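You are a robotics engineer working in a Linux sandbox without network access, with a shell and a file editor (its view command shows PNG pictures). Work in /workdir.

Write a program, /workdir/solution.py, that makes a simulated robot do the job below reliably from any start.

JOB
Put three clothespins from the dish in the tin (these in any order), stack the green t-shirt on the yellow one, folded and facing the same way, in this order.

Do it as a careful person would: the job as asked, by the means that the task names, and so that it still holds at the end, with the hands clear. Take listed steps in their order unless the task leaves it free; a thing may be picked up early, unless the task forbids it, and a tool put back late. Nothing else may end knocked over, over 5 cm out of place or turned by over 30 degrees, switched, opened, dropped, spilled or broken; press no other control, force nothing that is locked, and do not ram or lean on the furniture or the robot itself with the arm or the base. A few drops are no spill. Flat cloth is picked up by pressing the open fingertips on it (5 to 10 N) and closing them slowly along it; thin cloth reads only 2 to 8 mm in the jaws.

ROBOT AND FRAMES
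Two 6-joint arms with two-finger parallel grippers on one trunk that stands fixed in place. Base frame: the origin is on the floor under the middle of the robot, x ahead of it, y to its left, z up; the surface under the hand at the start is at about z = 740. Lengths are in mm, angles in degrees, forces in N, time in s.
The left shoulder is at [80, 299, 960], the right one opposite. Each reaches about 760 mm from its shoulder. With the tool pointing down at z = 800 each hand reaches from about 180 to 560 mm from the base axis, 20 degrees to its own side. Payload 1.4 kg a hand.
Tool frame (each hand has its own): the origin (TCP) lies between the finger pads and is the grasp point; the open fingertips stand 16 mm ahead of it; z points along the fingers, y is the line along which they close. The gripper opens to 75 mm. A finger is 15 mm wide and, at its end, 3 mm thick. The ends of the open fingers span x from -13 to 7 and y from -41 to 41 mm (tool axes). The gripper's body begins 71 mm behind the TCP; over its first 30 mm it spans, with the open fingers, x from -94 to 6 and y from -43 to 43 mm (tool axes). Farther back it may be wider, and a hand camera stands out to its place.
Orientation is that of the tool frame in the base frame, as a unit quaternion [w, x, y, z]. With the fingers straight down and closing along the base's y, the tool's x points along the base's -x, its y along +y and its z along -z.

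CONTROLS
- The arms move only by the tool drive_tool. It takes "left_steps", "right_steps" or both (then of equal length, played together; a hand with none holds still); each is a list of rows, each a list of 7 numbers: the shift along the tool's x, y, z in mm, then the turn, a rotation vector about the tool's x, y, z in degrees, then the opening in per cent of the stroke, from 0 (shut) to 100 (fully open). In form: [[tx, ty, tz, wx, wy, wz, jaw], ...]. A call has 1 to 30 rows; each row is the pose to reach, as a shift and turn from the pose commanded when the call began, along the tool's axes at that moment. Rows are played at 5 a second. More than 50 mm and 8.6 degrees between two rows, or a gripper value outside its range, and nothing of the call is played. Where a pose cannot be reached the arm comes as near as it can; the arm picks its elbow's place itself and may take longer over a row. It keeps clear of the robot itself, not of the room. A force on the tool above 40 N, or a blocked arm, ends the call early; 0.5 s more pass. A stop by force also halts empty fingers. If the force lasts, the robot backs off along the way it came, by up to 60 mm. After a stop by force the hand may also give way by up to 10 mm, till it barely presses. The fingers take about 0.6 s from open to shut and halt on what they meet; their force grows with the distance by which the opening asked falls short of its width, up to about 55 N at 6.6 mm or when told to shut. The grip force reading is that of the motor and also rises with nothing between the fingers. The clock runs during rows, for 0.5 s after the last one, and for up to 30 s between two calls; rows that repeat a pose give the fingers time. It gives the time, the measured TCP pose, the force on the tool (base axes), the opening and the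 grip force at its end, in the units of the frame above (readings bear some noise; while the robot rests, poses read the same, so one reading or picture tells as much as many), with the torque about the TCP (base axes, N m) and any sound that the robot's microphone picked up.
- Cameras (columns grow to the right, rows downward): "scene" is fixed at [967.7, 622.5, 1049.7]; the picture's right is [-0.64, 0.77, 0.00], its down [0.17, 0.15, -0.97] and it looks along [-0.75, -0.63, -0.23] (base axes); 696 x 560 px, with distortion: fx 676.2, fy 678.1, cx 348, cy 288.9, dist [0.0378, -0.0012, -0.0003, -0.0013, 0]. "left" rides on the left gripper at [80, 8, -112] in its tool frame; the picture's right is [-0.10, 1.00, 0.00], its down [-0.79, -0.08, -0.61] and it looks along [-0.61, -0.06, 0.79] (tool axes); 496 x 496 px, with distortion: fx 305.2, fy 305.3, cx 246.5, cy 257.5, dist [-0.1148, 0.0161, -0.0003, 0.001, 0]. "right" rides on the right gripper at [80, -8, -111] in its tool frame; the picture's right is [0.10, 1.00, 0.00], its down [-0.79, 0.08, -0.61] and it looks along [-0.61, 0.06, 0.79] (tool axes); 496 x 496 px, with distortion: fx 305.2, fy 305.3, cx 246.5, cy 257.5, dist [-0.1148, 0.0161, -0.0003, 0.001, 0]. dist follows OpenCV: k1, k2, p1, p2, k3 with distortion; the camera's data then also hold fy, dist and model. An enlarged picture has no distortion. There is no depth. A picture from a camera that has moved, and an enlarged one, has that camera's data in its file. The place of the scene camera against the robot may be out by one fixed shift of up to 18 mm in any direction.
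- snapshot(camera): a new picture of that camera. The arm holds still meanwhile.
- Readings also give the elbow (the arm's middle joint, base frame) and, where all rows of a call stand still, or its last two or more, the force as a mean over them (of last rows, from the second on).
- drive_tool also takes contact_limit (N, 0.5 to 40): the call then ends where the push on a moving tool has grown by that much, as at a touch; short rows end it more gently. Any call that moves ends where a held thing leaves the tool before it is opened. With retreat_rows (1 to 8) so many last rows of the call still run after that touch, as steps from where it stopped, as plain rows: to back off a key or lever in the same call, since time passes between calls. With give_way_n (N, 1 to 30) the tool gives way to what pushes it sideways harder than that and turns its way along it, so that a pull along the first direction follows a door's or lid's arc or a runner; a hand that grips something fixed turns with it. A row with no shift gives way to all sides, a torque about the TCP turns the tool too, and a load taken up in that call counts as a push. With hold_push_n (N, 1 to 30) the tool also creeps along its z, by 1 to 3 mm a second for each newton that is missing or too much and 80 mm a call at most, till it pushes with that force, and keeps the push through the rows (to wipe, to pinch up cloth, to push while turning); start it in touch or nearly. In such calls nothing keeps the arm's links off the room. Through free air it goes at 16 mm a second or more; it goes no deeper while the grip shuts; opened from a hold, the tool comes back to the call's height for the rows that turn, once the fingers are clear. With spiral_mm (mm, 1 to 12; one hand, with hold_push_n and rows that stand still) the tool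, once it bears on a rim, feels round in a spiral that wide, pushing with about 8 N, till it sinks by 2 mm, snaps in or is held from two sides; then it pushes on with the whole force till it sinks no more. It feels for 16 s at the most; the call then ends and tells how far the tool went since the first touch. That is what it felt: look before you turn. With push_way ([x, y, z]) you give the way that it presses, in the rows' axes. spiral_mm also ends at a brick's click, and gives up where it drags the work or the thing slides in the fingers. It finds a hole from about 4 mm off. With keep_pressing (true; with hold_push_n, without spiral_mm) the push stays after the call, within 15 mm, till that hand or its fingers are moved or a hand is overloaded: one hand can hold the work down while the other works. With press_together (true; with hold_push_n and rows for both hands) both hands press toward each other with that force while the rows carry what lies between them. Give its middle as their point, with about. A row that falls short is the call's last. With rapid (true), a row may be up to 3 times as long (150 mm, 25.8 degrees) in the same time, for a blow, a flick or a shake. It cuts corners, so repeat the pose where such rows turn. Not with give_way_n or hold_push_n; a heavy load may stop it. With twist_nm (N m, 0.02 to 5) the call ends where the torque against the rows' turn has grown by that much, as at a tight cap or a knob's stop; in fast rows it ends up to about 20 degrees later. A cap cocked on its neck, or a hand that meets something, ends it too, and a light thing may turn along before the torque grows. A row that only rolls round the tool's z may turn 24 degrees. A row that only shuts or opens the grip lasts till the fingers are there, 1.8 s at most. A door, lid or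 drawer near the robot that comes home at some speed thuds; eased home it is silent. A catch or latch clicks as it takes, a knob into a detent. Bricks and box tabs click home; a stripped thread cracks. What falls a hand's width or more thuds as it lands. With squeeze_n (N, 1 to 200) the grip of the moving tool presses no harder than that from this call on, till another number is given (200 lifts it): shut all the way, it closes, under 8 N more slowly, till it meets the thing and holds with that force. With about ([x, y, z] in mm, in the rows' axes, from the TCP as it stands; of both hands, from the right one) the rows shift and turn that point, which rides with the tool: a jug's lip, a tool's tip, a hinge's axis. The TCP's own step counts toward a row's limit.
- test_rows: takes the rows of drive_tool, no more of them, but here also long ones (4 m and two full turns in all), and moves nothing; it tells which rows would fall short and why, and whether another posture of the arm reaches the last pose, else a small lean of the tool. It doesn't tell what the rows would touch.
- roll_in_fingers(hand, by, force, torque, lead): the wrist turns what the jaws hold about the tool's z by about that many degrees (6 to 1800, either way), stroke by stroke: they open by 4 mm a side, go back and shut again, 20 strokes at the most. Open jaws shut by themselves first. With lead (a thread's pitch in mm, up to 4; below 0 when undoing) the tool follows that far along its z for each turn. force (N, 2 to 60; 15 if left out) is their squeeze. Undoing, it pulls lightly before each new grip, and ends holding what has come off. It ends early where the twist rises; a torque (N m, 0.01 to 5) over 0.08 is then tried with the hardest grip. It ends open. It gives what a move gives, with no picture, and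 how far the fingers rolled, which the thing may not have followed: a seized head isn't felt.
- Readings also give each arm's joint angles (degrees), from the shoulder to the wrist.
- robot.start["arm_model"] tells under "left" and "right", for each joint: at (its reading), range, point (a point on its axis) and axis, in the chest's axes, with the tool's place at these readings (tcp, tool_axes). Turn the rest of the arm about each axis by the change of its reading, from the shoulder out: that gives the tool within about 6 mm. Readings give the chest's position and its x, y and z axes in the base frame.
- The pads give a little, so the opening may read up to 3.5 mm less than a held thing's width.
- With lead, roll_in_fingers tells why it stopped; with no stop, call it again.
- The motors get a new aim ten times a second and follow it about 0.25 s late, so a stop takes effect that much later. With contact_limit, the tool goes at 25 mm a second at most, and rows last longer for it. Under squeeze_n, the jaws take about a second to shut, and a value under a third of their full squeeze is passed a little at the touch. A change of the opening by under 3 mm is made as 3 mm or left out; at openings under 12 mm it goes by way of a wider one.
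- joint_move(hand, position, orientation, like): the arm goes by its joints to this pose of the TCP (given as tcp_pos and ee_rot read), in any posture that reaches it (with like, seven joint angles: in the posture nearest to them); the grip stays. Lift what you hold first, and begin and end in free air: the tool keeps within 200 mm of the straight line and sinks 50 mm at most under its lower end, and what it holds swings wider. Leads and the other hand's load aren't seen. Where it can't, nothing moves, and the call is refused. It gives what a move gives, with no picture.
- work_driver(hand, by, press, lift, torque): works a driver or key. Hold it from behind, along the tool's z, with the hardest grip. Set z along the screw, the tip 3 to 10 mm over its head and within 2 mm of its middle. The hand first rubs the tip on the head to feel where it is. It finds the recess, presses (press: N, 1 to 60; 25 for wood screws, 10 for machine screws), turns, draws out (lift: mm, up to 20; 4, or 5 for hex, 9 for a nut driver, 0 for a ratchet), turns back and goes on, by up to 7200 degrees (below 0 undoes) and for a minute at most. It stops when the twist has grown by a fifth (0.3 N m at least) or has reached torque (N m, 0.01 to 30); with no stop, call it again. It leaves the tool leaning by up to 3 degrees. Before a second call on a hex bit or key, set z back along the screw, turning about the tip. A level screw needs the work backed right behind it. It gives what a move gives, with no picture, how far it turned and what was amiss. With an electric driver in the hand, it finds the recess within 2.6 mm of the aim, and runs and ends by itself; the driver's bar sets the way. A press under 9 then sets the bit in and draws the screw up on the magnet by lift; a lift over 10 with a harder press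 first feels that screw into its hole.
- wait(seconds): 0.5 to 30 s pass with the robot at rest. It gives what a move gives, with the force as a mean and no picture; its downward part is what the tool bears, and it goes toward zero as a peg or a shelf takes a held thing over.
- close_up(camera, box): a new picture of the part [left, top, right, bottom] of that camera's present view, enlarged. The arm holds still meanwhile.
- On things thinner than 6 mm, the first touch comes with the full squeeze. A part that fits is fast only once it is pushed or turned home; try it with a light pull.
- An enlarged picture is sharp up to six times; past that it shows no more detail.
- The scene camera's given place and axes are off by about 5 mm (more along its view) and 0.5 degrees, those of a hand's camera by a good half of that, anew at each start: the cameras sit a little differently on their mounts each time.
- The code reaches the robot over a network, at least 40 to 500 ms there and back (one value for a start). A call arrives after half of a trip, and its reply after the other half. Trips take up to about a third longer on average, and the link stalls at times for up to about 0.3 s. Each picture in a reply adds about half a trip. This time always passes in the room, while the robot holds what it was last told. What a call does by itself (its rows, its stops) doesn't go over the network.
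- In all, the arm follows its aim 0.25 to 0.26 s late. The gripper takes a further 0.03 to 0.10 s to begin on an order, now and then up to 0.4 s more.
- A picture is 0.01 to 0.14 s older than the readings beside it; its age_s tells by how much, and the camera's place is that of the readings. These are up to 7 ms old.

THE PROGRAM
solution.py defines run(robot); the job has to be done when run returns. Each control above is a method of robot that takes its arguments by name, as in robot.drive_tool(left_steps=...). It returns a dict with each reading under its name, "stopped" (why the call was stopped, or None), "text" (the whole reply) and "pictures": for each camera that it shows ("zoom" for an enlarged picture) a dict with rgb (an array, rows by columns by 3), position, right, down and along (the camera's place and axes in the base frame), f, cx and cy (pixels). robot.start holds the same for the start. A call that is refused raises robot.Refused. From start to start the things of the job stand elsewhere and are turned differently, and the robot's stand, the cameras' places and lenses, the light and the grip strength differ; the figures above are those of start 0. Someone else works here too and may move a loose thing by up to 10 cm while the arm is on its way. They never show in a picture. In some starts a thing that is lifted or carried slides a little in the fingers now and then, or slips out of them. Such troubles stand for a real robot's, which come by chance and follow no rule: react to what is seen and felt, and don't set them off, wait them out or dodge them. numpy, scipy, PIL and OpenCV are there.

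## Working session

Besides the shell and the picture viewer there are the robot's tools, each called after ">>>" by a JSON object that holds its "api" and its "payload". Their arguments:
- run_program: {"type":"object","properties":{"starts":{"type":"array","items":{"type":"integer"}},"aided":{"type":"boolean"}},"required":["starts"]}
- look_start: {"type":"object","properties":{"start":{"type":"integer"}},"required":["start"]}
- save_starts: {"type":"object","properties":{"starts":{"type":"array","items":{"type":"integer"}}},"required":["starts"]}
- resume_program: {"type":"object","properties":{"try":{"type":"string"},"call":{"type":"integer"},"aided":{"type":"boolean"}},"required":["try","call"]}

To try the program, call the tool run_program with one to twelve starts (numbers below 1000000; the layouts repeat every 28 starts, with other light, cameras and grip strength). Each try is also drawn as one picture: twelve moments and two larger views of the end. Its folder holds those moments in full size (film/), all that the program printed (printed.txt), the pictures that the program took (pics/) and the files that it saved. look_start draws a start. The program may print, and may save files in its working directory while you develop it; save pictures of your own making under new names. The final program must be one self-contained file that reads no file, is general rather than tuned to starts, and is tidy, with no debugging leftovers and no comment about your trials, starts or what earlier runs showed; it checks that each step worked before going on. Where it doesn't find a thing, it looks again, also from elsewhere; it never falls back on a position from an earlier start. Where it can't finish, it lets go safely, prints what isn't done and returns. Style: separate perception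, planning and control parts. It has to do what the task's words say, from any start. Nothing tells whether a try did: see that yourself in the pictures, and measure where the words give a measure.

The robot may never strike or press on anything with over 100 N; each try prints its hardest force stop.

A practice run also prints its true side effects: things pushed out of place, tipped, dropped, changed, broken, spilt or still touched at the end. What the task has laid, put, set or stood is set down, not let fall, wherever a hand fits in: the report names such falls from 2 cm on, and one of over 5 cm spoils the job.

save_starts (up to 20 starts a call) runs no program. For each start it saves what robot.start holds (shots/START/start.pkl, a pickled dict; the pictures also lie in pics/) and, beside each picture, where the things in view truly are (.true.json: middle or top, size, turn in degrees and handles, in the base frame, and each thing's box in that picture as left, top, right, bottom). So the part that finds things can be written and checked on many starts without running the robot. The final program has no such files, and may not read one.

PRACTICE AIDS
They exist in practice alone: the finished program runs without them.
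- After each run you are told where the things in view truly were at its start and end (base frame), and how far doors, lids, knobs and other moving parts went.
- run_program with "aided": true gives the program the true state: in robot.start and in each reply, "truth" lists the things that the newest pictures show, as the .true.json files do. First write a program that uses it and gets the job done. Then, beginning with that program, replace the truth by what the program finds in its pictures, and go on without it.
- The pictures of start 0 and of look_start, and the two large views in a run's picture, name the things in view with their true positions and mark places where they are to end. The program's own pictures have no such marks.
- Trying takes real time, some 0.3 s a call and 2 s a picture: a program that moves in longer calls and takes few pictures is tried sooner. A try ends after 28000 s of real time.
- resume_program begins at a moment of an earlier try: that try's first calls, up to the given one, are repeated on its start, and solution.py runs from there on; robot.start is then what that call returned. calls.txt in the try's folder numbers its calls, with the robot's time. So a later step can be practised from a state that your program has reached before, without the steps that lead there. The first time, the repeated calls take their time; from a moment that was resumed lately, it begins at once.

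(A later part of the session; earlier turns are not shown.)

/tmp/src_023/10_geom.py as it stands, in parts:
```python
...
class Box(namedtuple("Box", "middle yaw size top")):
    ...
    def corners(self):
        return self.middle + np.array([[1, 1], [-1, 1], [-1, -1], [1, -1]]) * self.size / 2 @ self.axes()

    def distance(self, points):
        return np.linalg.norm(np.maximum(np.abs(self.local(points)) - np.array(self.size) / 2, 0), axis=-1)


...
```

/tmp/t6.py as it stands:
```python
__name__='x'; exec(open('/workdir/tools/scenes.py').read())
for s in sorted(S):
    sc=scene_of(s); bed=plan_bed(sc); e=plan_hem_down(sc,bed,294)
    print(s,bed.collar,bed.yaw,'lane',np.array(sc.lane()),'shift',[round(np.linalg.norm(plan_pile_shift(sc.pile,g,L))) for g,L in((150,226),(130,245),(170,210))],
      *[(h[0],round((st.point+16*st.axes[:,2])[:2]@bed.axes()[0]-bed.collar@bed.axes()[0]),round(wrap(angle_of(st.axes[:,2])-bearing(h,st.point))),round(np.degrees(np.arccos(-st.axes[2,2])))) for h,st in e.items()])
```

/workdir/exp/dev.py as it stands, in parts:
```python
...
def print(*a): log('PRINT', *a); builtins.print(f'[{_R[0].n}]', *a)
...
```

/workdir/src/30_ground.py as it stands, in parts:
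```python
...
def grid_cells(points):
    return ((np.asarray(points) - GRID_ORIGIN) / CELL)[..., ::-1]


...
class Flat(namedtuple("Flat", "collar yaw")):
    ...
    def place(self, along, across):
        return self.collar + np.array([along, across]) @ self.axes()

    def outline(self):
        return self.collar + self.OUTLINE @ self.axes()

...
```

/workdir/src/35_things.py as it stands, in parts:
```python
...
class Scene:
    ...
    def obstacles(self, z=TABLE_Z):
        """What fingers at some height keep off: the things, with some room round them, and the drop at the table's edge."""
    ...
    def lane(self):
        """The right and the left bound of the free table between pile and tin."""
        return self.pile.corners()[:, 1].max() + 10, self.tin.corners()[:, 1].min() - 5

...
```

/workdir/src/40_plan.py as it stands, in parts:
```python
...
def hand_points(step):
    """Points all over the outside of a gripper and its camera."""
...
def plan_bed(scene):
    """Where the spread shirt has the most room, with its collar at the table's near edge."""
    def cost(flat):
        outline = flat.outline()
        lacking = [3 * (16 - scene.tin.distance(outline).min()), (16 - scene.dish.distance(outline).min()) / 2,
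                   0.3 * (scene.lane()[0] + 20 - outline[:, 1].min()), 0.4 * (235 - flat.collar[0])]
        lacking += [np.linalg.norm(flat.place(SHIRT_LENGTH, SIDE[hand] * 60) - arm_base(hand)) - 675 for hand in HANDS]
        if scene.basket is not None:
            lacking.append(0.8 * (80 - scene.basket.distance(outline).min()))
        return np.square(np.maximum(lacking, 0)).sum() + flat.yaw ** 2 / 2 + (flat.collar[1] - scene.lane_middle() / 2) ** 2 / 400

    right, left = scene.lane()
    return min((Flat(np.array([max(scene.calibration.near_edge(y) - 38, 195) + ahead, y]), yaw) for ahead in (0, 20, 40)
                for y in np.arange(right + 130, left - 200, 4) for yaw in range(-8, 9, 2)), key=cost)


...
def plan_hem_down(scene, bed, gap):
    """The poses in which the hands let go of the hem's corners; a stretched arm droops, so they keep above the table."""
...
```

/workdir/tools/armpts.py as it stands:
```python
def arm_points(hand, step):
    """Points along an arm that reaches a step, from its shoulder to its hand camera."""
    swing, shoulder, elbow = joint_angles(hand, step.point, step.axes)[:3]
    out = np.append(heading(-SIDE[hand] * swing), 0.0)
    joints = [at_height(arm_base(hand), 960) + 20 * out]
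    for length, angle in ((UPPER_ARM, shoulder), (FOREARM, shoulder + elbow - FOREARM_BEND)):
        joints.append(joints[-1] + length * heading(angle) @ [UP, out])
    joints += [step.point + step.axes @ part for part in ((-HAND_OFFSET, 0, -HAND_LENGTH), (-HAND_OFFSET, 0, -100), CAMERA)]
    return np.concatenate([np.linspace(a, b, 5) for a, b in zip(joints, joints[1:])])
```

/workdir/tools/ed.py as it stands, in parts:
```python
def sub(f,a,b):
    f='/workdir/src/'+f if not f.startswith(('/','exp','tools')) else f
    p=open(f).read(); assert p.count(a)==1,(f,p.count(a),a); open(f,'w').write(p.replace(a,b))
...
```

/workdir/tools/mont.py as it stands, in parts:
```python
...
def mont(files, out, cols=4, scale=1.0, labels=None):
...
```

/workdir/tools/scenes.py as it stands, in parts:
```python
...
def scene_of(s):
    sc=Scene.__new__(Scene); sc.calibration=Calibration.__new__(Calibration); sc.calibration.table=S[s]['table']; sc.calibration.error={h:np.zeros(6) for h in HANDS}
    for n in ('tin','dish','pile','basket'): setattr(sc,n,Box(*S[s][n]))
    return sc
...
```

```bash
cd /workdir; cat src/10_geom.py src/30_ground.py; cat tools/scenes.py; timeout 200 python3 /tmp/t6.py
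```

```text
# ----------------------------------------------------------------------------
# Geometry
# ----------------------------------------------------------------------------

JOINT_LIMITS = np.array([[-145, 170], [-85, 115], [5, 172], [-86, 86], [5, 175], [-115, 115]])
UPPER_ARM, FOREARM, FOREARM_BEND = 264.0, 252.2, 13.76
WRIST, HAND_LENGTH, HAND_OFFSET = 74.0, 166.3, 44.0
LONGEST_REACH = 506.0   # shoulder to wrist
CAMERA = np.array([80.0, 0.0, -112.0])
TRUNK_FRONT, TRUNK_TOP = 197.0, 886.0   # a hand camera keeps ahead of the one or above the other


def turn(axis, angle):
    c, s = np.cos(np.radians(angle)), np.sin(np.radians(angle))
    if axis == "y":
        return np.array([[c, 0, s], [0, 1, 0], [-s, 0, c]])
    return np.array([[c, -s, 0], [s, c, 0], [0, 0, 1]])


def twist(vector):
    return cv2.Rodrigues(np.radians(np.asarray(vector, float)))[0]


def twist_between(axes, other):
    """The rotation vector, in the first axes, that turns them into the other."""
    return Rotation.from_matrix(axes.T @ other).as_rotvec(degrees=True)


def unit(v):
    v = np.asarray(v, float)
    return v / max(np.linalg.norm(v), 1e-9)


def heading(angle):
    return np.array([np.cos(np.radians(angle)), np.sin(np.radians(angle))])


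def angle_of(v):
    return float(np.degrees(np.arctan2(v[1], v[0])))


def normal_of(v):
    """The vector turned a quarter turn to the left."""
    return np.array([-v[1], v[0]])


def wrap(angle, period=360.0):
    return (angle + period / 2) % period - period / 2


def at_height(xy, z):
    return np.array([xy[0], xy[1], z], float)


class Box(namedtuple("Box", "middle yaw size top")):
    """A thing that stands on the table; its first side lies along yaw."""

    def axes(self):
        return np.array([heading(self.yaw), heading(self.yaw + 90)])

    def place(self, along, across):
        return self.middle + np.array([along, across]) @ self.axes()

    def local(self, points):
        return (np.asarray(points)[..., :2] - self.middle) @ self.axes().T

    def corners(self):
        return self.middle + np.array([[1, 1], [-1, 1], [-1, -1], [1, -1]]) * self.size / 2 @ self.axes()

    def distance(self, points):
        return np.linalg.norm(np.maximum(np.abs(self.local(points)) - np.array(self.size) / 2, 0), axis=-1)


def arm_base(hand):
    return np.array([60.0, 300.0 * SIDE[hand]])


def bearing(hand, point):
    return angle_of(np.asarray(point)[:2] - arm_base(hand))


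def tool_axes(toward, lean=0.0, yaw=None):
    """Fingers down, leaning toward one direction; the camera looks toward yaw."""
    roll = 0.0 if yaw is None else toward - yaw
    return turn("z", toward) @ turn("y", -lean) @ np.diag([-1.0, 1.0, -1.0]) @ turn("z", roll)


def joint_angles(hand, point, axes):
    """The six joint angles of a tool pose, or None beyond the arm's reach."""
    wrist = point - HAND_LENGTH * axes[:, 2] - HAND_OFFSET * axes[:, 0]
    offset = wrist[:2] - arm_base(hand)
    swing = angle_of(offset)
    local = turn("z", -swing) @ axes
    yaw = np.degrees(np.arcsin(np.clip(local[1, 2], -1, 1)))
    pitch = np.degrees(np.arctan2(-local[2, 2], local[0, 2]))
    out, up = np.array([np.linalg.norm(offset) - 20, wrist[2] - 960]) - WRIST * heading(-pitch)
    span = np.hypot(out, up)
    if not 60 < span < LONGEST_REACH:
        return None
    bend = np.arccos((span ** 2 - UPPER_ARM ** 2 - FOREARM ** 2) / (2 * UPPER_ARM * FOREARM))
    shoulder = np.degrees(np.arctan2(out, up) - np.arctan2(
        FOREARM * np.sin(bend), UPPER_ARM + FOREARM * np.cos(bend)))
    elbow = np.degrees(bend) + FOREARM_BEND
    rest = (turn("y", pitch) @ turn("z", yaw)).T @ local
    roll = np.degrees(np.arctan2(rest[2, 1], rest[1, 1]))
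    side = SIDE[hand]
    return np.array([-side * swing, shoulder, elbow, pitch - shoulder - elbow + 90,
                     90 + side * yaw, -side * roll])


def reachable(hand, point, axes, margin=0.0):
    camera = point + axes @ CAMERA
    if camera[0] < TRUNK_FRONT + margin and camera[2] < TRUNK_TOP + margin:
        return False
    q = joint_angles(hand, point, axes)
    return q is not None and bool(np.all((q > JOINT_LIMITS[:, 0] + margin)
                                         & (q < JOINT_LIMITS[:, 1] - margin)))


def within_reach(hand, point, axes):
    """The tool axes, leaned and rolled just enough for the arm to reach the point."""
    toward = turn("z", bearing(hand, point))
    for lean in sorted(range(-60, 126, 2), key=lambda lean: max(lean, -4 * lean)):
        leaned = toward @ turn("y", -lean) @ toward.T @ axes
        q = joint_angles(hand, point, leaned)
        if q is not None:
            excess = q[-1] - np.clip(q[-1], *(JOINT_LIMITS[-1] + [1, -1]))
            leaned = leaned @ turn("z", SIDE[hand] * excess)
            if reachable(hand, point, leaned):
                return leaned
    raise Failure(f"the {hand} arm does not reach {np.round(point)}")


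def tilt_and_roll(hand, start, goal):
    """The tilt about x and y, then the roll, from one step to another, the way round that the wrist can go."""
    local = start.axes.T @ goal.axes
    tilt = unit(np.cross(UP, local[:, 2])) * np.degrees(np.arccos(np.clip(local[2, 2], -1, 1)))
    roll = angle_of((twist(tilt).T @ local)[:, 0])
    joints = [joint_angles(hand, step.point, step.axes) for step in (start, goal)]
    if all(q is not None for q in joints):
        by_wrist = SIDE[hand] * (joints[0][-1] - joints[1][-1])
        roll = by_wrist + wrap(roll - by_wrist)
    return tilt + roll * UP


# ----------------------------------------------------------------------------
# Perception: the shirt as seen from above
# ----------------------------------------------------------------------------

CELL = 2.0
GRID_ORIGIN = np.array([120.0, -660.0])
GRID = np.moveaxis(np.mgrid[0:410, 0:660], 0, -1) * CELL + GRID_ORIGIN


def grid_points(cells):
    """Places on the table of cells given as (column, row)."""
    return np.asarray(cells)[..., ::-1] * CELL + GRID_ORIGIN


def grid_cells(points):
    return ((np.asarray(points) - GRID_ORIGIN) / CELL)[..., ::-1]


def grid_values(field, points):
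    cells = np.round(grid_cells(points)).astype(int)
    return field[np.clip(cells[..., 1], 0, field.shape[0] - 1), np.clip(cells[..., 0], 0, field.shape[1] - 1)]


def from_above(view, image, z):
    """A picture or mask laid on the grid, as if all that it shows lay at one height."""
    points = np.dstack([GRID, np.full(GRID.shape[:2], z)])
    pixels = view.pixels(points).astype(np.float32)
    pixels[(points - view.position) @ view.frame[:, 2] < 30] = -9
    return cv2.remap(image.astype(np.float32), pixels[..., 0], pixels[..., 1], cv2.INTER_LINEAR)


def vote(views, masks, z):
    """For each cell of the grid, the share of the views that have it in each of their masks, and whether any shows it.

    The nearest cameras count the most.
    """
    votes, seen = 0, 0
    for view in views:
        layers = from_above(view, np.dstack([view.clear, *masks(view)]), z)
        weight = (layers[..., 0] > 0.99) * np.exp(-np.linalg.norm(GRID - view.position[:2], axis=-1) / 70)
        votes, seen = votes + weight * np.moveaxis(layers[..., 1:], -1, 0), seen + weight
    return votes / np.maximum(seen, 1e-30), seen > 0


def find_shirt(views, z):
    """The silhouette of the shirt on a level plane, or None."""
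    (cloth, emblem), seen = vote(views, shirt_masks, z)
    parts = blobs(grown(shrunk(cloth > 0.6, 2), 2), 1500)
    if not parts:
        return None
    mask = filled(shrunk(grown(parts[0], 2), 2))
    return Silhouette(mask, mask & (emblem > 0.5), ~seen)


class Silhouette:
    """The shirt on the grid, with its red print and the cells that no view showed."""

    def __init__(self, mask, emblem, unseen):
        self.mask, self.emblem, self.unseen = mask, emblem, unseen
        self.area = mask.sum() * CELL ** 2
        self.middle = GRID[mask].mean(0)
        self.outline = grid_points(outline_of(mask))
        inner, outer = (cv2.distanceTransform(np.uint8(part), cv2.DIST_L2, 5) for part in (mask, ~mask))
        self.depth = cv2.GaussianBlur((inner - outer) * CELL, (0, 0), 1.5).astype(float)

    def tip(self, direction):
        """The outline's farthest point in a direction."""
        return self.outline[(self.outline @ direction).argmax()]

    def inside(self, tip, distance):
        """The place that lies deepest in the cloth at some distance from a tip."""
        ring = tip + distance * np.array([heading(a) for a in range(0, 360, 5)])
        return ring[grid_values(self.depth, ring).argmax()]

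    def edge(self, start, way):
        """Where a line from a place on the shirt leaves it."""
        line = start + way * np.arange(300)[:, None]
        on_cloth = line[grid_values(self.mask, line)]
        if not len(on_cloth):
            raise Failure("the t-shirt does not lie as it should")
        return on_cloth[-1]

    def section(self, start, way):
        """The middle and the length of the shirt's cut along a line."""
        ends = [self.edge(start, way * side) for side in (1, -1)]
        return np.mean(ends, axis=0), float(np.linalg.norm(ends[0] - ends[1]))

    def distances(self, points):
        """How far inside of the outline some places lie."""
        return map_coordinates(self.depth, grid_cells(points).T[::-1], order=1, mode="nearest")

    def jutting(self, yaw):
        """How far the outline stands out, at the most, from the straight lines along its four sides."""
        farthest = 0.0
        for side in range(4):
            out, sideways = ((GRID[self.mask] - self.middle) @ heading(yaw + 90 * side + more) for more in (0, 90))
            places = np.linspace(*np.percentile(sideways, (8, 92)), 30)
            profile = np.array([out[np.abs(sideways - place) < 3].max() for place in places])
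            line = least_squares(lambda x: soft(profile - x[0] - x[1] * places, 3.0), [np.median(profile), 0]).x
            farthest = max(farthest, (profile - line[0] - line[1] * places).max())
        return float(farthest)

    def print_area(self):
        return self.emblem.sum() * CELL ** 2

    def shift_in(self, view, spot, z):
        """How far the outline round a spot lies from where it was, by a view from close by."""
        rows, columns = np.nonzero(shirt_rim(view)[1])
        seen = view.hit(view.rays(np.column_stack([columns, rows])), z)[::3] if len(rows) else np.zeros((0, 2))
        seen = seen[np.linalg.norm(seen - spot, axis=1) < 75]
        if len(seen) < 20:
            return np.zeros(2)
        shifts = np.moveaxis(np.mgrid[-40:41:2, -40:41:2], 0, -1).reshape(-1, 2).astype(float)
        misfit = np.minimum(np.abs(grid_values(self.depth, seen - shifts[:, None])), 14).mean(1)
        return shifts[(misfit + np.linalg.norm(shifts, axis=1) / 12).argmin()]

    def box(self, yaw):
        """The box round the shirt, with small peaks left out."""
        axes = np.array([heading(yaw), heading(yaw + 90)])
        least, most = np.percentile(self.outline @ axes.T, (2, 98), axis=0)
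        return Box((least + most) / 2 @ axes, yaw, most - least, None)


SHIRT_LENGTH = 425.0
HALF_SHIRT = np.array([(16, 0), (0, 55), (38, 152), (65, 222), (165, 192), (165, 152), (SHIRT_LENGTH, 146)], float)


def shirt_outline(spacing):
    """Evenly spaced points round the flat shirt, along and across from its collar."""
    corners = np.concatenate([HALF_SHIRT, HALF_SHIRT[::-1] * [1, -1]])
    lengths = np.append(0, np.cumsum(np.linalg.norm(np.diff(corners, axis=0), axis=1)))
    return np.column_stack([np.interp(np.arange(0, lengths[-1], spacing), lengths, part) for part in corners.T])


class Flat(namedtuple("Flat", "collar yaw")):
    """The place of a shirt that lies flat; yaw points from its collar to its hem."""

    OUTLINE = shirt_outline(15.0)

    def axes(self):
        return np.array([heading(self.yaw), heading(self.yaw + 90)])

    def place(self, along, across):
        return self.collar + np.array([along, across]) @ self.axes()

    def outline(self):
        return self.collar + self.OUTLINE @ self.axes()

    def corner(self, shirt, part, side):
        """The tip of a sleeve or a corner of the hem, on the left (1) or the right (-1) side."""
        place, way = {"sleeve": ((80, 215), (-0.4, 1.0)), "hem": ((SHIRT_LENGTH, 146), (1.0, 0.8))}[part]
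        near = shirt.outline[np.linalg.norm(shirt.outline - self.place(place[0], side * place[1]), axis=1) < 110]
        if not len(near):
            raise Failure("the t-shirt does not lie as it should")
        return near[(near @ (np.multiply(way, (1, side)) @ self.axes())).argmax()]


def fit_flat(shirt, start=0.0, yaws=range(0, 360, 20)):
    """The flat shirt whose outline, from a start below the collar on, fits a silhouette best, and its mean misfit."""
    part = Flat.OUTLINE[:, 0] >= start

    def misfit(x):
        return shirt.distances(Flat(x[:2], x[2]).outline()[part])

    fits = []
    for yaw in yaws:
        hem = shirt.tip(heading(yaw)) @ heading(yaw) - 10
        body = shirt.outline[shirt.outline @ heading(yaw) > hem - 120] @ heading(yaw + 90)
        collar = heading(yaw) * (hem - SHIRT_LENGTH) + heading(yaw + 90) * (body.min() + body.max()) / 2
        x = least_squares(lambda x: soft(misfit(x), 8.0), [*collar, yaw], x_scale=[3, 3, 1], max_nfev=25).x
        fits.append((Flat(x[:2], wrap(x[2])), float(np.abs(misfit(x)).mean())))
    return min(fits, key=lambda fit: fit[1])


HALF_NECK = np.array([(13, 0), (12, 20), (7, 38), (1, 55), (10, 72), (20, 88), (30, 105)], float)


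def find_neck(shirt, flat):
    """How far to the left of the outline's middle the neck lies; the two layers may have slid on each other."""
    shape = np.concatenate([HALF_NECK, HALF_NECK[1:] * [1, -1]])
    along, across = flat.axes()
    ahead = (shirt.tip(-along) - flat.collar) @ along

    def misfit(x):
        points = flat.place(*x[:2]) + shape @ [heading(flat.yaw + x[2]), heading(flat.yaw + x[2] + 90)]
        return np.append(soft(shirt.distances(points), 5.0), x[2] / 3)

    fits = (least_squares(misfit, [ahead, side, 0.0], bounds=([-np.inf, -55, -20], [np.inf, 55, 20]), max_nfev=25)
            for side in (-40, -20, 0, 20, 40))
    return float(min(fits, key=lambda fit: fit.cost).x[1])


# ----------------------------------------------------------------------------
# Perception: the shirt as it hangs
# ----------------------------------------------------------------------------

def lowest_height(view, holder):
    """How far down the shirt hangs from a hand, by one view from the side; None if it is not in view."""
    across = np.append(normal_of(unit(holder[:2] - view.position[:2])), 0.0)
    drop, side = np.mgrid[0:640:3, -150:150:3]
    points = holder + side[..., None] * across - drop[..., None] * UP
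    parts = blobs(sample(view, shirt_masks(view)[0], points), 60)
    return points[parts[0], 2].min() if parts else None


def lowest_corner(views, holder, height, depth=24.0):
    """The place some way above the lowest point of the hanging shirt, carved out by several views, or None."""
    offsets = np.moveaxis(np.mgrid[-140:140:4, -140:140:4, -64:100:4], 0, -1)
    points = at_height(holder, height) + offsets
    solid, seen = np.ones(points.shape[:3], bool), np.zeros(points.shape[:3], int)
    for view in views:
        clear = sample(view, view.clear, points)
        solid &= sample(view, grown(shirt_masks(view)[0], 3), points) | ~clear
        seen += clear
    cloud = points[solid & (seen == len(views))]
    if len(cloud) < 60:
        return None
    cloud = cloud[np.argsort(cloud[:, 2], kind="stable")]
    tip = cloud[5:25][np.linalg.norm(cloud[5:25, None] - cloud[:40], axis=-1).sum(1).argmin()]
    near = cloud[(np.linalg.norm(cloud[:, :2] - tip[:2], axis=1) < 28) & (cloud[:, 2] < tip[2] + depth)]
    return at_height(near.mean(0), tip[2] + depth - 6)


exec(open('tools/load.py').read())
S=pickle.load(open('v/scenes.pkl','rb'))
def scene_of(s):
    sc=Scene.__new__(Scene); sc.calibration=Calibration.__new__(Calibration); sc.calibration.table=S[s]['table']; sc.calibration.error={h:np.zeros(6) for h in HANDS}
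    for n in ('tin','dish','pile','basket'): setattr(sc,n,Box(*S[s][n]))
    return sc
if __name__=='__main__':
  ims=[]
  for s in sorted(S):
    sc=scene_of(s); t=time.time(); bed=plan_bed(sc); print(s,np.array(sc.lane()),bed,time.time()-t)
    im=np.full((410,660,3),255,np.uint8)
    for b in sc.obstacles(): cv2.polylines(im,[grid_cells(b.corners()).astype(np.int32)],True,(0,0,0))
    cv2.polylines(im,[grid_cells(bed.outline()).astype(np.int32)],True,(0,160,0)); ims.append(np.ascontiguousarray(im[::-1,::-1][60:380,90:600]))
  mont(ims,'v/a.jpg',4,.65,sorted(S))
  for f in sorted(glob.glob('runs/00[6-9]*/top*.pkl')+glob.glob('runs/010*/top*.pkl')):
    d=pickle.load(open(f,'rb')); U=lambda k:np.unpackbits(d[k])[:410*660].reshape(410,660)>0
    sil=Silhouette(U('mask'),U('emblem'),U('unseen'))
    if sil.area>80000:
        fl,m=fit_flat(sil,272); print(f,sil.area,fl,m,d['truth'].get('lies_open'),sil.emblem.sum()*4,(grown(sil.mask,3)&sil.unseen).sum())
0 [236.8 -70.6] 8 lane [-280.6  158.9] shift [20, 40, 0] ('l', 410, 0, 35) ('r', 410, 0, 35)
1 [241.  -72.5] 8 lane [-246.5  154.9] shift [0, 0, 0] ('l', 410, 0, 35) ('r', 410, 0, 35)
2 [236.3 -21. ] 2 lane [-263.   205.7] shift [15, 35, 0] ('l', 410, 0, 35) ('r', 410, 0, 35)
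3 [237.9 -25. ] 6 lane [-295.   200.4] shift [45, 65, 25] ('l', 410, 0, 35) ('r', 410, 0, 35)
4 [236.2 -36.7] 0 lane [-342.7  182.3] shift [80, 100, 60] ('l', 410, 0, 35) ('r', 410, 0, 35)
5 [237.8 -62.9] 8 lane [-292.9  152.3] shift [80, 100, 60] ('l', 410, 0, 35) ('r', 410, -15, 35)
6 [242.6  58.3] 4 lane [-199.7  283.3] shift [0, 0, 0] ('l', 410, 0, 35) ('r', 410, -25, 45)
9 [234.5  83. ] 0 lane [-199.   316.6] shift [0, 0, 0] ('l', 410, 0, 35) ('r', 410, -5, 35)
10 [235.4  89.1] -2 lane [-196.9  334.4] shift [0, 0, 0] ('l', 410, 0, 35) ('r', 410, 0, 35)
12 [195.  69.] 8 lane [-173.   294.4] shift [0, 0, 0] ('l', 410, 0, 35) ('r', 354, -63, 40)
14 [238.9 -73.8] 8 lane [-291.8  146. ] shift [30, 50, 10] ('l', 410, 0, 35) ('r', 362, -31, 35)
15 [ 238.4 -136.9] 8 lane [-390.9   84.9] shift [125, 145, 105] ('l', 410, 0, 35) ('r', 410, 0, 35)
19 [232.6 -60.1] 8 lane [-250.1  163.7] shift [20, 40, 0] ('l', 410, 0, 35) ('r', 410, -20, 35)
20 [ 233.8 -112.9] 8 lane [-338.9  117.7] shift [70, 90, 50] ('l', 410, 0, 35) ('r', 410, 0, 35)
23 [215. 155.] -4 lane [-187.   379.7] shift [0, 0, 0] ('l', 410, 0, 35) ('r', 410, -20, 35)
25 [239.7   1. ] 0 lane [-257.   230.3] shift [0, 20, 0] ('l', 410, 0, 35) ('r', 410, 0, 35)
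26 [ 240.1 -127.7] 8 lane [-361.7   99.7] shift [90, 110, 75] ('l', 410, 0, 35) ('r', 410, 0, 35)
27 [239.2 -67.8] 8 lane [-237.8  158.1] shift [55, 80, 40] ('l', 410, 0, 35) ('r', 410, -15, 35)
```

```bash
cd /workdir; cat src/20_view.py; ls runs | tail -5; ls runs/$(ls runs | tail -1)
```

```text
# ----------------------------------------------------------------------------
# Perception: pictures, colours and the cameras' true aim
# ----------------------------------------------------------------------------

def gripper_parts(opening):
    """Corner points of the two fingers and of the gripper's body, in the tool's axes."""
    parts = [np.array([[x, y, z] for x in (-94, 6) for y in (-52, 52) for z in (-66, -110)], float)]
    for side in (-1, 1):
        inner = side * opening / 2
        parts.append(np.array([[x, inner + side * y, z] for z, xs, thickness in
                               ((TIP_AHEAD, (-13, 7), 3), (-71, (-60, 8), 21))
                               for x in xs for y in (0, thickness)]))
    return parts


class View:
    """One picture of a hand camera, with the tool pose at which it was taken."""

    def __init__(self, hand, picture, point, axes, joints, opening):
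        self.hand, self.rgb = hand, picture["rgb"]
        self.point, self.axes, self.joints = point, axes, joints
        self.read_position = np.array(picture["position"], float)
        self.read_frame = np.column_stack([picture["right"], picture["down"], picture["along"]])
        self.position, self.frame = self.read_position, self.read_frame
        self.focal = np.array([picture["f"], picture.get("fy", picture["f"])])
        self.centre = np.array([picture["cx"], picture["cy"]])
        self.distortion = np.array(picture.get("dist", np.zeros(5)), float)
        self.clear = self._clear_of_gripper(opening)
        self.table_colour = self._colours = None

    def _clear_of_gripper(self, opening):
        clear = np.ones(self.rgb.shape[:2], np.uint8)
        for part in gripper_parts(opening):
            corners = self.pixels(part @ self.axes.T + self.point).round().astype(np.int32)
            cv2.fillConvexPoly(clear, cv2.convexHull(corners), 0)
        clear = cv2.erode(clear, disc(8))
        clear[:2] = clear[-2:] = 0
        clear[:, :2] = clear[:, -2:] = 0
        return clear > 0

    def aim(self, error, slack=None):
        """Corrects the camera's pose for the wrist's pitch, yaw and roll error and its mount."""
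        before_roll = self.axes @ turn("z", SIDE[self.hand] * self.joints[-1])
        shift = twist(before_roll @ (error[:3] if slack is None else error[:3] + slack))
        self.frame = shift @ self.read_frame
        self.position = self.point + shift @ (self.read_position - self.point + self.axes @ error[3:6])
        return self

    def rays(self, pixels):
        matrix = np.array([[self.focal[0], 0, self.centre[0]], [0, self.focal[1], self.centre[1]], [0, 0, 1]])
        flat = cv2.undistortPoints(np.float64(pixels).reshape(-1, 1, 2), matrix, self.distortion)
        return np.column_stack([flat.reshape(-1, 2), np.ones(len(flat))])

    def hit(self, rays, z):
        """Where rays (camera axes) meet a level plane."""
        way = rays @ self.frame.T
        return self.position[:2] + way[:, :2] * ((z - self.position[2]) / np.minimum(way[:, 2], -0.02))[:, None]

    def pixels(self, points):
        local = (points - self.position) @ self.frame
        flat = local[..., :2] / np.maximum(local[..., 2:], 1.0)
        radius = np.minimum((flat ** 2).sum(-1, keepdims=True), 3.0)
        return flat * (1 + self.distortion[0] * radius + self.distortion[1] * radius ** 2) * self.focal + self.centre

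    def find_table_colour(self):
        smooth = self.rgb.astype(np.float32) + 4
        red, blue = np.log(smooth[..., 0] / smooth[..., 1]), np.log(smooth[..., 2] / smooth[..., 1])
        wood = self.clear & (red > -0.02) & (red < 0.36) & (blue < -0.12) & (blue > -0.58)
        if wood.sum() < 500:
            return np.array([190.0, 168.0, 125.0])
        wood &= smooth[..., 1] > 0.8 * np.percentile(smooth[wood, 1], 85)
        return np.median(smooth[wood], axis=0)

    def colours(self):
        """Redness, blueness and brightness of each pixel, measured against the table top."""
        if self._colours is None:
            if self.table_colour is None:
                self.table_colour = self.find_table_colour()
            shade = (cv2.GaussianBlur(self.rgb.astype(np.float32), (0, 0), 0.8) + 4) / self.table_colour
            self._colours = np.log(shade[..., 0] / shade[..., 1]), np.log(shade[..., 2] / shade[..., 1]), shade[..., 1]
        return self._colours

    def mask(self, colour):
        red, blue, light = self.colours()
        found = {
            "green": lambda: (red < -0.24) & (blue < 0.12),
            "red": lambda: red > 0.5,
            "blue": lambda: (red < -0.2) & (blue > 0.22) & (light > 0.33),
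            "yellow": lambda: (blue < -0.3) & (red > -0.1) & (red < 0.12 - 0.12 * blue) & (light > 0.4),
            "grey": lambda: (red > -0.19) & (red < 0.03) & (blue > 0.085) & (light > 0.4),
            "wood": lambda: (np.abs(red) < 0.12) & (blue > -0.25) & (blue < 0.13) & (light > 0.45),
        }[colour]()
        return found & self.clear


def sample(view, image, points):
    """The values that a picture or mask has where the view shows some points; 0 outside of it."""
    pixels = np.round(view.pixels(points)).astype(int)
    inside = np.all((pixels >= 0) & (pixels < image.shape[::-1]), axis=-1)
    inside &= (points - view.position) @ view.frame[:, 2] > 30
    pixels = pixels * inside[..., None]
    return image[pixels[..., 1], pixels[..., 0]] * inside


def blobs(mask, least_area=20):
    """The connected parts of a mask, largest first."""
    count, labels, stats, _ = cv2.connectedComponentsWithStats(mask.astype(np.uint8))
    order = sorted(range(1, count), key=lambda k: -stats[k, cv2.CC_STAT_AREA])
    return [labels == k for k in order if stats[k, cv2.CC_STAT_AREA] >= least_area]


def disc(radius):
    size = 2 * int(round(radius)) + 1
    return cv2.getStructuringElement(cv2.MORPH_ELLIPSE, (size, size))


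def grown(mask, radius):
    return cv2.dilate(mask.astype(np.uint8), disc(radius)) > 0


def shrunk(mask, radius):
    return cv2.erode(mask.astype(np.uint8), disc(radius)) > 0


def outline_of(mask):
    contours, _ = cv2.findContours(mask.astype(np.uint8), cv2.RETR_EXTERNAL, cv2.CHAIN_APPROX_NONE)
    return max(contours, key=cv2.contourArea)[:, 0]


def filled(mask):
    result = np.zeros(mask.shape, np.uint8)
    contours, _ = cv2.findContours(mask.astype(np.uint8), cv2.RETR_EXTERNAL, cv2.CHAIN_APPROX_NONE)
    cv2.drawContours(result, contours, -1, 1, -1)
    return result > 0


def shirt_masks(view):
    """The green shirt with its print, and the print alone, in a picture."""
    green = view.mask("green")
    cloth = sum(blobs(grown(shrunk(green, 1), 1), 60), np.zeros(green.shape, int)) > 0
    beside, emblem = grown(cloth, 3), np.zeros(green.shape, bool)
    for blob in blobs(view.mask("red"), 12):
        rim = grown(blob, 2) & ~blob & view.clear
        if beside[rim].mean() > 0.35:
            emblem |= blob
    return filled(shrunk(grown(cloth | emblem, 2), 2)), emblem


def shirt_rim(view):
    """The shirt in a picture, and the pixels of its outline that are not cut by the gripper or the picture's border."""
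    cloth = shirt_masks(view)[0]
    return cloth, cloth & ~shrunk(cloth, 1) & ~grown(~view.clear, 4)


class Outline:
    """The shirt's outline in one view, as rays and as a map of the distance from it."""

    def __init__(self, view):
        cloth, rim = shirt_rim(view)
        rows, columns = np.nonzero(rim)
        self.view, self.inner = view, shrunk(view.clear, 18)
        self.rays = view.rays(np.column_stack([columns, rows])[::13]) if len(rows) > 100 else np.zeros((0, 3))
        distance = cv2.distanceTransform(np.uint8(~rim), cv2.DIST_L2, 5).clip(0, 200)
        self.depth = cv2.GaussianBlur(np.where(cloth, distance, -distance), (0, 0), 1.5).astype(float)

    def points(self, z):
        return np.column_stack([self.view.hit(self.rays, z), np.full(len(self.rays), z)])

    def distances(self, points):
        return map_coordinates(self.depth, self.view.pixels(points).T[::-1], order=1, mode="nearest")


COMPASS = np.array([heading(a) for a in range(0, 360, 15)])
LANDMARKS = {"blue": (TABLE_Z + 2, TABLE_Z + 8), "yellow": (TABLE_Z + 28, TABLE_Z + 38)}
TABLE_DEPTH = 830.0
EDGE_BANDS = {"near": (120.0, 400.0), "far": (680.0, 1500.0)}


class Sighting:
    """The outline of the dish (blue) or of the pile's top shirt (yellow) in one view."""

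    def __init__(self, view, colour, mask):
        self.view, self.colour = view, colour
        hidden = grown(~view.clear | view.mask("green"), 4)
        hull = cv2.convexHull(outline_of(mask))[:, 0]
        self.rays = view.rays(hull)
        free = ~hidden[hull[:, 1], hull[:, 0]]
        valid = free[(view.hit(self.rays, LANDMARKS[colour][1]) @ COMPASS.T).argmax(0)]
        self.valid = valid[:12] & valid[12:]

    def extents(self):
        """How far the thing reaches in each compass direction."""
        return np.min([(self.view.hit(self.rays, z) @ COMPASS.T).max(0) for z in LANDMARKS[self.colour]], axis=0)

    def middles(self):
        extents = self.extents()
        return (extents[:12] - extents[12:]) / 2

    def widths(self):
        extents = self.extents()
        return extents[:12] + extents[12:]


def sight(view, colour):
    """The dish or the yellow shirt in a view, told by colour and size."""
    mask = view.mask(colour)
    if colour == "blue":
        mask = (mask | (view.mask("red") & grown(mask, 6))) & ~grown(shrunk(view.mask("yellow"), 2), 25)
        mask = shrunk(grown(mask, 2), 2)
    for blob in blobs(grown(shrunk(mask, 1), 1), 300)[:3]:
        flat = view.hit(view.rays(outline_of(blob)), LANDMARKS[colour][1])
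        area, middle = cv2.contourArea(flat.astype(np.float32)), flat.mean(0)
        least, most = (7000, 30000) if colour == "blue" else (14000, 70000)
        if least < area < most and 250 < middle[0] < 800:
            return Sighting(view, colour, blob)
    return None


def table_edges(view):
    """Rays to the table's near and far edge, as far as the view shows them."""
    wood = view.mask("wood")
    rim = np.zeros(wood.shape, np.uint8)
    for blob in blobs(grown(shrunk(wood, 2), 2), 1500):
        cv2.polylines(rim, [outline_of(blob)], True, 1)
    rim[grown(~view.clear, 3)] = 0
    rows, columns = np.nonzero(rim)
    if len(rows) < 50:
        return {}
    rays = view.rays(np.column_stack([columns, rows]))
    flat = view.hit(rays, TABLE_Z)
    rng, edges = np.random.default_rng(0), {}
    for name, (least, most) in EDGE_BANDS.items():
        band = np.flatnonzero((flat[:, 0] > least) & (flat[:, 0] < most))
        if len(band) < 80:
            continue
        first, second = rng.choice(band, (2, 300))
        run = flat[first] - flat[second]
        lengthwise = (np.abs(run[:, 1]) > 120) & (np.abs(run[:, 0]) < 0.3 * np.abs(run[:, 1]))
        if not lengthwise.any():
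            continue
        planes = np.cross(rays[first], rays[second])[lengthwise]
        planes /= np.linalg.norm(planes, axis=1, keepdims=True)
        offsets = planes @ rays.T * view.focal[0]
        beyond = np.minimum((offsets > 4).mean(1), (offsets < -4).mean(1))
        support = (np.abs(offsets[:, band]) < 1.0) & (beyond < 0.04)[:, None]
        best = band[support[support.sum(1).argmax()]]
        if len(best) >= 80:
            best = best[np.argsort(flat[best, 1])]
            edges[name] = np.array([rays[part].mean(0) for part in np.array_split(best, 6)])
    return edges


class Calibration:
    """What is wrong with the hand cameras' read poses, found from the table's edges, dish and pile."""

    ERROR_SPREAD = np.array([4.0, 4.0, 4.0, 2.5, 2.5, 2.5])
    SLACK = 0.3
    BY_POSTURE = np.array([0.9, 1.5, 0.9])

    def __init__(self, views):
        self.error = {hand: np.zeros(6) for hand in HANDS}
        self.table = None       # near edge, far edge and turn
        self.sightings = [s for view in views for s in (sight(view, "blue"), sight(view, "yellow")) if s is not None]
        self.table_colour = {hand: np.median([v.table_colour for v in views if v.hand == hand], axis=0) for hand in HANDS}
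        self._drop_partly_hidden()
        edges = [table_edges(view) for view in views]

        def misfit(x, scale):
            self.error = {"left": x[:6] * self.ERROR_SPREAD, "right": x[6:12] * self.ERROR_SPREAD}
            near = 260 + 100 * x[12]
            self.table = np.array([near, near + TABLE_DEPTH + 5 * x[13], 6 * x[14]])
            parts = []
            for k, view in enumerate(views):
                view.aim(self.error[view.hand], x[15 + 3 * k:18 + 3 * k] * self.SLACK)
                parts.append(self._edge_misfit(view, edges[k]))
            for colour in LANDMARKS:
                group = [s for s in self.sightings if s.colour == colour]
                if len(group) > 1:
                    middles, valid = np.array([s.middles() for s in group]), np.array([s.valid for s in group])
                    mean = (middles * valid).sum(0) / np.maximum(valid.sum(0), 1)
                    parts.append((middles - mean)[valid] / 2.0)
            return np.concatenate([soft(np.concatenate(parts), scale), x])

        x = np.zeros(15 + 3 * len(views))
        for scale in (20.0, 4.0, 1.5):
            x = least_squares(misfit, x, args=(scale,), max_nfev=8).x
        self.residual = float(np.median(np.abs(misfit(x, 1.5)[:-len(x)])))

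    def _drop_partly_hidden(self):
        for colour in LANDMARKS:
            group = [s for s in self.sightings if s.colour == colour]
            if len(group) > 2:
                widths = np.ma.array([s.widths() for s in group], mask=[~s.valid for s in group])
                usual = np.ma.median(widths, axis=0).filled(1.0)
                for s in group:
                    s.valid &= np.abs(s.widths() / usual - 1) < 0.15

    def _edge_misfit(self, view, edges):
        """How far, in half pixels, the seen edges lie from the table's."""
        parts = [np.zeros(0)]
        for name, rays in edges.items():
            anchor = np.array([self.table[0 if name == "near" else 1], 0.0, TABLE_Z])
            plane = unit(np.cross(anchor - view.position, np.append(heading(90 + self.table[2]), 0.0)))
            parts.append(rays @ view.frame.T @ plane * view.focal[0] * 2)
        return np.concatenate(parts)

    def apply(self, view):
        """Aims a new view and tells it the table's colour."""
        view.table_colour = self.table_colour[view.hand]
        return view.aim(self.error[view.hand])

    def refine(self, views, z=TABLE_Z):
        """Aims views of the table, each corrected by the table's edges and by the shirt's outline in the others."""
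        edges = [table_edges(self.apply(view)) for view in views]
        pairs = list(permutations([Outline(view) for view in views], 2)) if len(views) > 1 else []

        def misfit(x, scale, shared):
            for view, slack in zip(views, x.reshape(-1, 3)):
                view.aim(self.error[view.hand], slack * self.BY_POSTURE)
            parts = [self._edge_misfit(view, seen) / 2 for view, seen in zip(views, edges)]
            parts += [other.distances(one.points(z)[seen]) / 8 for (one, other), seen in zip(pairs, shared)]
            return np.concatenate([soft(np.concatenate(parts), scale), x])

        x = np.zeros(3 * len(views))
        for scale in (5.0, 1.0):
            shared = [sample(other.view, other.inner, one.points(z)) for one, other in pairs]
            x = least_squares(misfit, x, args=(scale, shared), max_nfev=8).x
            misfit(x, scale, shared)
        return views

    def near_edge(self, y):
        return self.table[0] - y * np.tan(np.radians(self.table[2]))


def soft(residuals, scale):
    """Residuals whose squares grow only slowly past scale, so that outliers count little."""
    return np.sign(residuals) * scale * np.sqrt(np.log1p((residuals / scale) ** 2))


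023_start3
023_start4
023_start5
023_start9
024_start2
calls.txt
film
film.png
log.pkl
log.txt
pics
printed.txt
solution.py
start.pkl
```

```bash
cd /workdir; cat > /tmp/t10.py <<'E'
__name__='x'; exec(open('/workdir/tools/scenes.py').read())
ims=[]
for s in (12,14,6,19,23,27):
    sc=scene_of(s); bed=plan_bed(sc)
    print(s, 'basket',sc.basket.middle,sc.basket.yaw,'dish',sc.dish.middle,sc.dish.yaw,'tin',sc.tin.middle,'pile',sc.pile.middle, 'corner',bed.place(410,-147), 'dist', sc.basket.distance(bed.place(410,-147)), 'dish dist', sc.dish.distance(bed.place(410,147)))
    im=np.full((410,660,3),255,np.uint8)
    for b in sc.obstacles(): cv2.polylines(im,[grid_cells(b.corners()).astype(np.int32)],True,(0,0,0))
    cv2.polylines(im,[grid_cells(bed.outline()).astype(np.int32)],True,(0,160,0))
    for h,st in plan_hem_down(sc,bed,294).items():
        for p in hand_points(st): cv2.circle(im,tuple(int(c) for c in grid_cells(p[:2])),1,(0,0,255) if p[2]<850 else (255,160,0),-1)
    ims.append(np.ascontiguousarray(im[::-1,::-1][20:400,90:600]))
mont(ims,'v/a.jpg',3,1.0,[12,14,6,19,23,27])
E
timeout 100 python3 /tmp/t10.py
```

```text
12 basket [ 672. -234.] 78.25 dish [510. 386.] 18.5 tin [322. 378.] pile [ 366. -272.] corner [621.5 -19.5] dist 37.706643007641844 dish dist 76.84572597264028
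14 basket [ 734. -356.] 78.5 dish [566. 250.] -4.75 tin [378. 232.] pile [ 428. -396.] corner [ 665.4 -162.3] dist 14.111816712648562 dish dist 61.922507061486485
6 basket [ 712. -282.] -87.25 dish [582. 342.] -5.5 tin [396. 352.] pile [ 430. -300.] corner [661.8 -59.7] dist 62.43070228125433 dish dist 48.25283771076744
19 basket [ 742. -364.] -88.75 dish [556. 296.] -0.75 tin [372. 236.] pile [ 434. -356.] corner [ 659.1 -148.6] dist 55.11244335456436 dish dist 98.67915109115506
23 basket [ 684. -254.] 87.25 dish [506. 384.] -0.75 tin [314. 450.] pile [ 390. -286.] corner [613.7 -20.2] dist 68.11812695091783 dish dist 71.71449162771943
27 basket [ 744. -376.] 89.5 dish [560. 244.] -2.5 tin [374. 236.] pile [ 444. -356.] corner [ 665.7 -156.4] dist 56.95818705514182 dish dist 52.28120496468709
```

View /workdir/v/a.jpg

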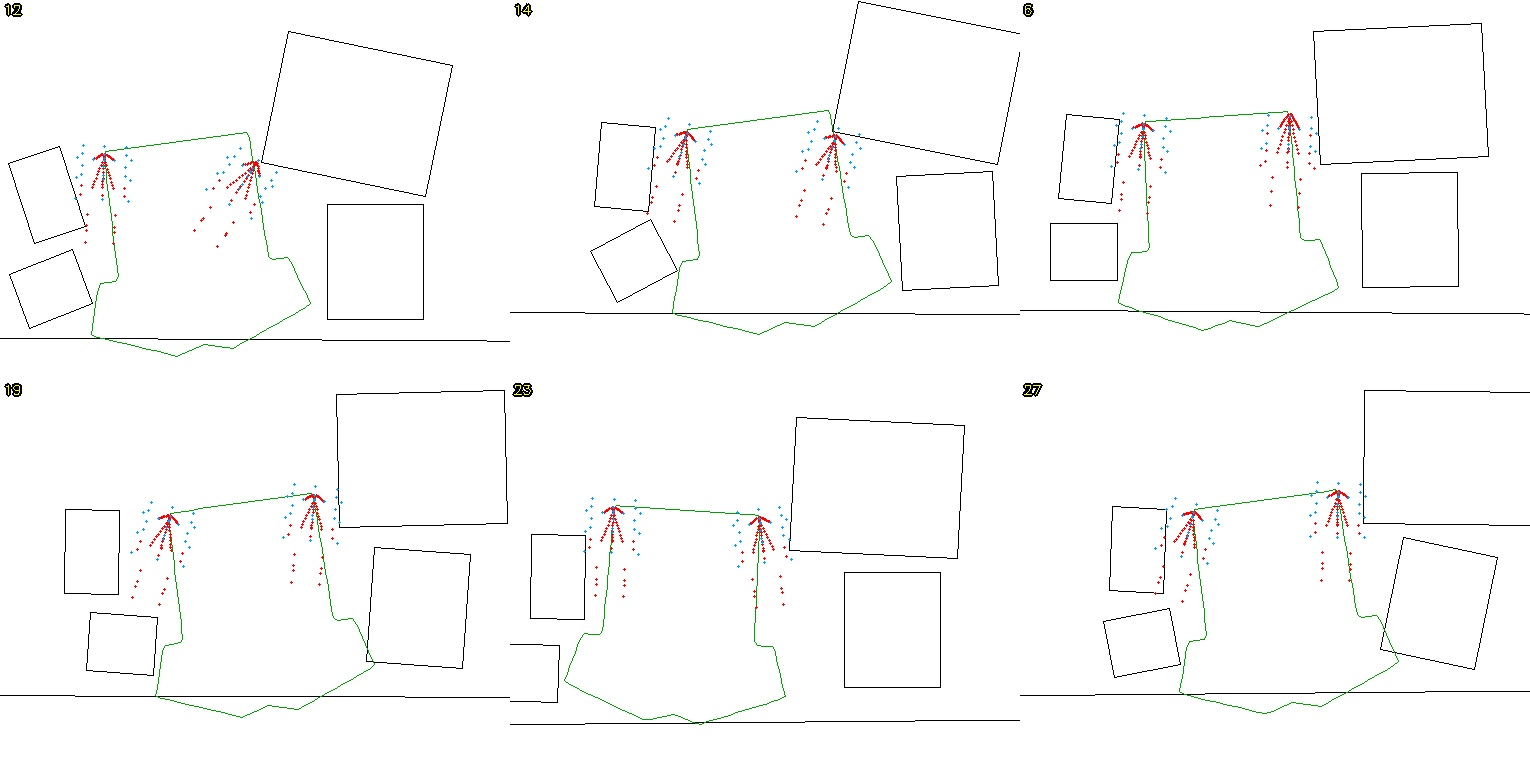

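```bash
cd /workdir; cat > /tmp/e.py <<'E'
exec(open('tools/ed.py').read())
sub('40_plan.py',"""0.3 * (scene.lane()[0] + 20 - outline[:, 1].min()), 0.4 * (235 - flat.collar[0])]""","""0.3 * (scene.lane()[0] + 20 - outline[:, 1].min()), 0.4 * (235 - flat.collar[0]), 7 * (flat.yaw - 8)]""")
sub('40_plan.py',"""            lacking.append(0.8 * (80 - scene.basket.distance(outline).min()))
""","""            room = scene.basket.distance(outline).min()
            lacking += [0.8 * (80 - room), 3 * (48 - room)]
""")
sub('40_plan.py',"for yaw in range(-8, 9, 2)), key=cost)","for yaw in range(-8, 15, 2)), key=cost)")
E
python3 /tmp/e.py; tools/mk.sh exp/dev.py; timeout 200 python3 /tmp/t6.py; timeout 100 python3 /tmp/t10.py
```

```text
0 [236.8 -70.6] 10 lane [-280.6  158.9] shift [20, 40, 0] ('l', 410, 0, 35) ('r', 410, 0, 35)
1 [241.  -72.5] 8 lane [-246.5  154.9] shift [0, 0, 0] ('l', 410, 0, 35) ('r', 410, 0, 35)
2 [236.3 -21. ] 2 lane [-263.   205.7] shift [15, 35, 0] ('l', 410, 0, 35) ('r', 410, 0, 35)
3 [237.9 -25. ] 6 lane [-295.   200.4] shift [45, 65, 25] ('l', 410, 0, 35) ('r', 410, 0, 35)
4 [236.2 -36.7] 0 lane [-342.7  182.3] shift [80, 100, 60] ('l', 410, 0, 35) ('r', 410, 0, 35)
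5 [237.8 -66.9] 10 lane [-292.9  152.3] shift [80, 100, 60] ('l', 410, 0, 35) ('r', 410, -5, 35)
6 [242.6  58.3] 4 lane [-199.7  283.3] shift [0, 0, 0] ('l', 410, 0, 35) ('r', 410, -25, 45)
9 [234.5  83. ] 0 lane [-199.   316.6] shift [0, 0, 0] ('l', 410, 0, 35) ('r', 410, -5, 35)
10 [235.4  89.1] -2 lane [-196.9  334.4] shift [0, 0, 0] ('l', 410, 0, 35) ('r', 410, 0, 35)
12 [195.  65.] 12 lane [-173.   294.4] shift [0, 0, 0] ('l', 410, 0, 35) ('r', 410, -25, 45)
14 [238.9 -73.8] 14 lane [-291.8  146. ] shift [30, 50, 10] ('l', 410, 0, 35) ('r', 410, -25, 40)
15 [ 238.4 -136.9] 8 lane [-390.9   84.9] shift [125, 145, 105] ('l', 410, 0, 35) ('r', 410, 0, 35)
19 [232.6 -60.1] 10 lane [-250.1  163.7] shift [20, 40, 0] ('l', 410, 0, 35) ('r', 410, -5, 35)
20 [ 233.8 -112.9] 8 lane [-338.9  117.7] shift [70, 90, 50] ('l', 410, 0, 35) ('r', 410, 0, 35)
23 [215. 155.] -4 lane [-187.   379.7] shift [0, 0, 0] ('l', 410, 0, 35) ('r', 410, -20, 35)
25 [239.7   1. ] 0 lane [-257.   230.3] shift [0, 20, 0] ('l', 410, 0, 35) ('r', 410, 0, 35)
26 [ 240.1 -127.7] 8 lane [-361.7   99.7] shift [90, 110, 75] ('l', 410, 0, 35) ('r', 410, 0, 35)
27 [239.3 -71.8] 10 lane [-237.8  158.1] shift [55, 80, 40] ('l', 410, 0, 35) ('r', 410, -5, 35)
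12 basket [ 672. -234.] 78.25 dish [510. 386.] 18.5 tin [322. 378.] pile [ 366. -272.] corner [626.6   6.5] dist 64.17283639054943 dish dist 50.819181413969346
14 basket [ 734. -356.] 78.5 dish [566. 250.] -4.75 tin [378. 232.] pile [ 428. -396.] corner [ 672.3 -117.3] dist 59.648816509324206 dish dist 24.794866724976544
6 basket [ 712. -282.] -87.25 dish [582. 342.] -5.5 tin [396. 352.] pile [ 430. -300.] corner [661.8 -59.7] dist 62.43070228125433 dish dist 48.25283771076744
19 basket [ 742. -364.] -88.75 dish [556. 296.] -0.75 tin [372. 236.] pile [ 434. -356.] corner [ 661.9 -133.7] dist 69.98461986833016 dish dist 85.44381823855059
23 basket [ 684. -254.] 87.25 dish [506. 384.] -0.75 tin [314. 450.] pile [ 390. -286.] corner [613.7 -20.2] dist 68.11812695091783 dish dist 71.71449162771943
27 basket [ 744. -376.] 89.5 dish [560. 244.] -2.5 tin [374. 236.] pile [ 444. -356.] corner [ 668.6 -145.4] dist 67.92017145630231 dish dist 43.275356844190995
```

```bash
cd /workdir; timeout 500 python3 tools/dry.py 12 14 5 2>&1 | tail -30
```

```text
  arms fold_over/let_go 138
  near fold_over/let_go 18
  arms pinch/press_and_close 158
  arms press_and_close/shut 155
  arms stack/turn_onto_pile 158
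  arms turn_onto_pile/set_down 158
  arms turn_onto_pile/let_go 158
start 12 pins 86 all 529 [None, 'corner', 'sleeves', 'diagonal', 'corner', 'corner', 'sleeves', 'hem']
  arms pinch/press_and_close 142
  near pinch/press_and_close 27
  arms press_and_close/shut 139
  near press_and_close/shut 25
  arms stack/turn_onto_pile 145
  near stack/turn_onto_pile 30
start 14 pins 90 all 564 [None, 'corner', 'sleeves', 'diagonal', 'corner', 'corner', 'sleeves', 'hem']
  near pinch/press_and_close 27
  near press_and_close/shut 26
  near fold_hem/fold_over 28
  arms pinch/press_and_close 138
  near pinch/press_and_close 23
  arms press_and_close/shut 136
  near press_and_close/shut 21
  arms stack/turn_onto_pile 143
  near stack/turn_onto_pile 28
start 5 pins 86 all 566 [None, 'corner', 'sleeves', 'diagonal', 'corner', 'corner', 'sleeves', 'hem']
```

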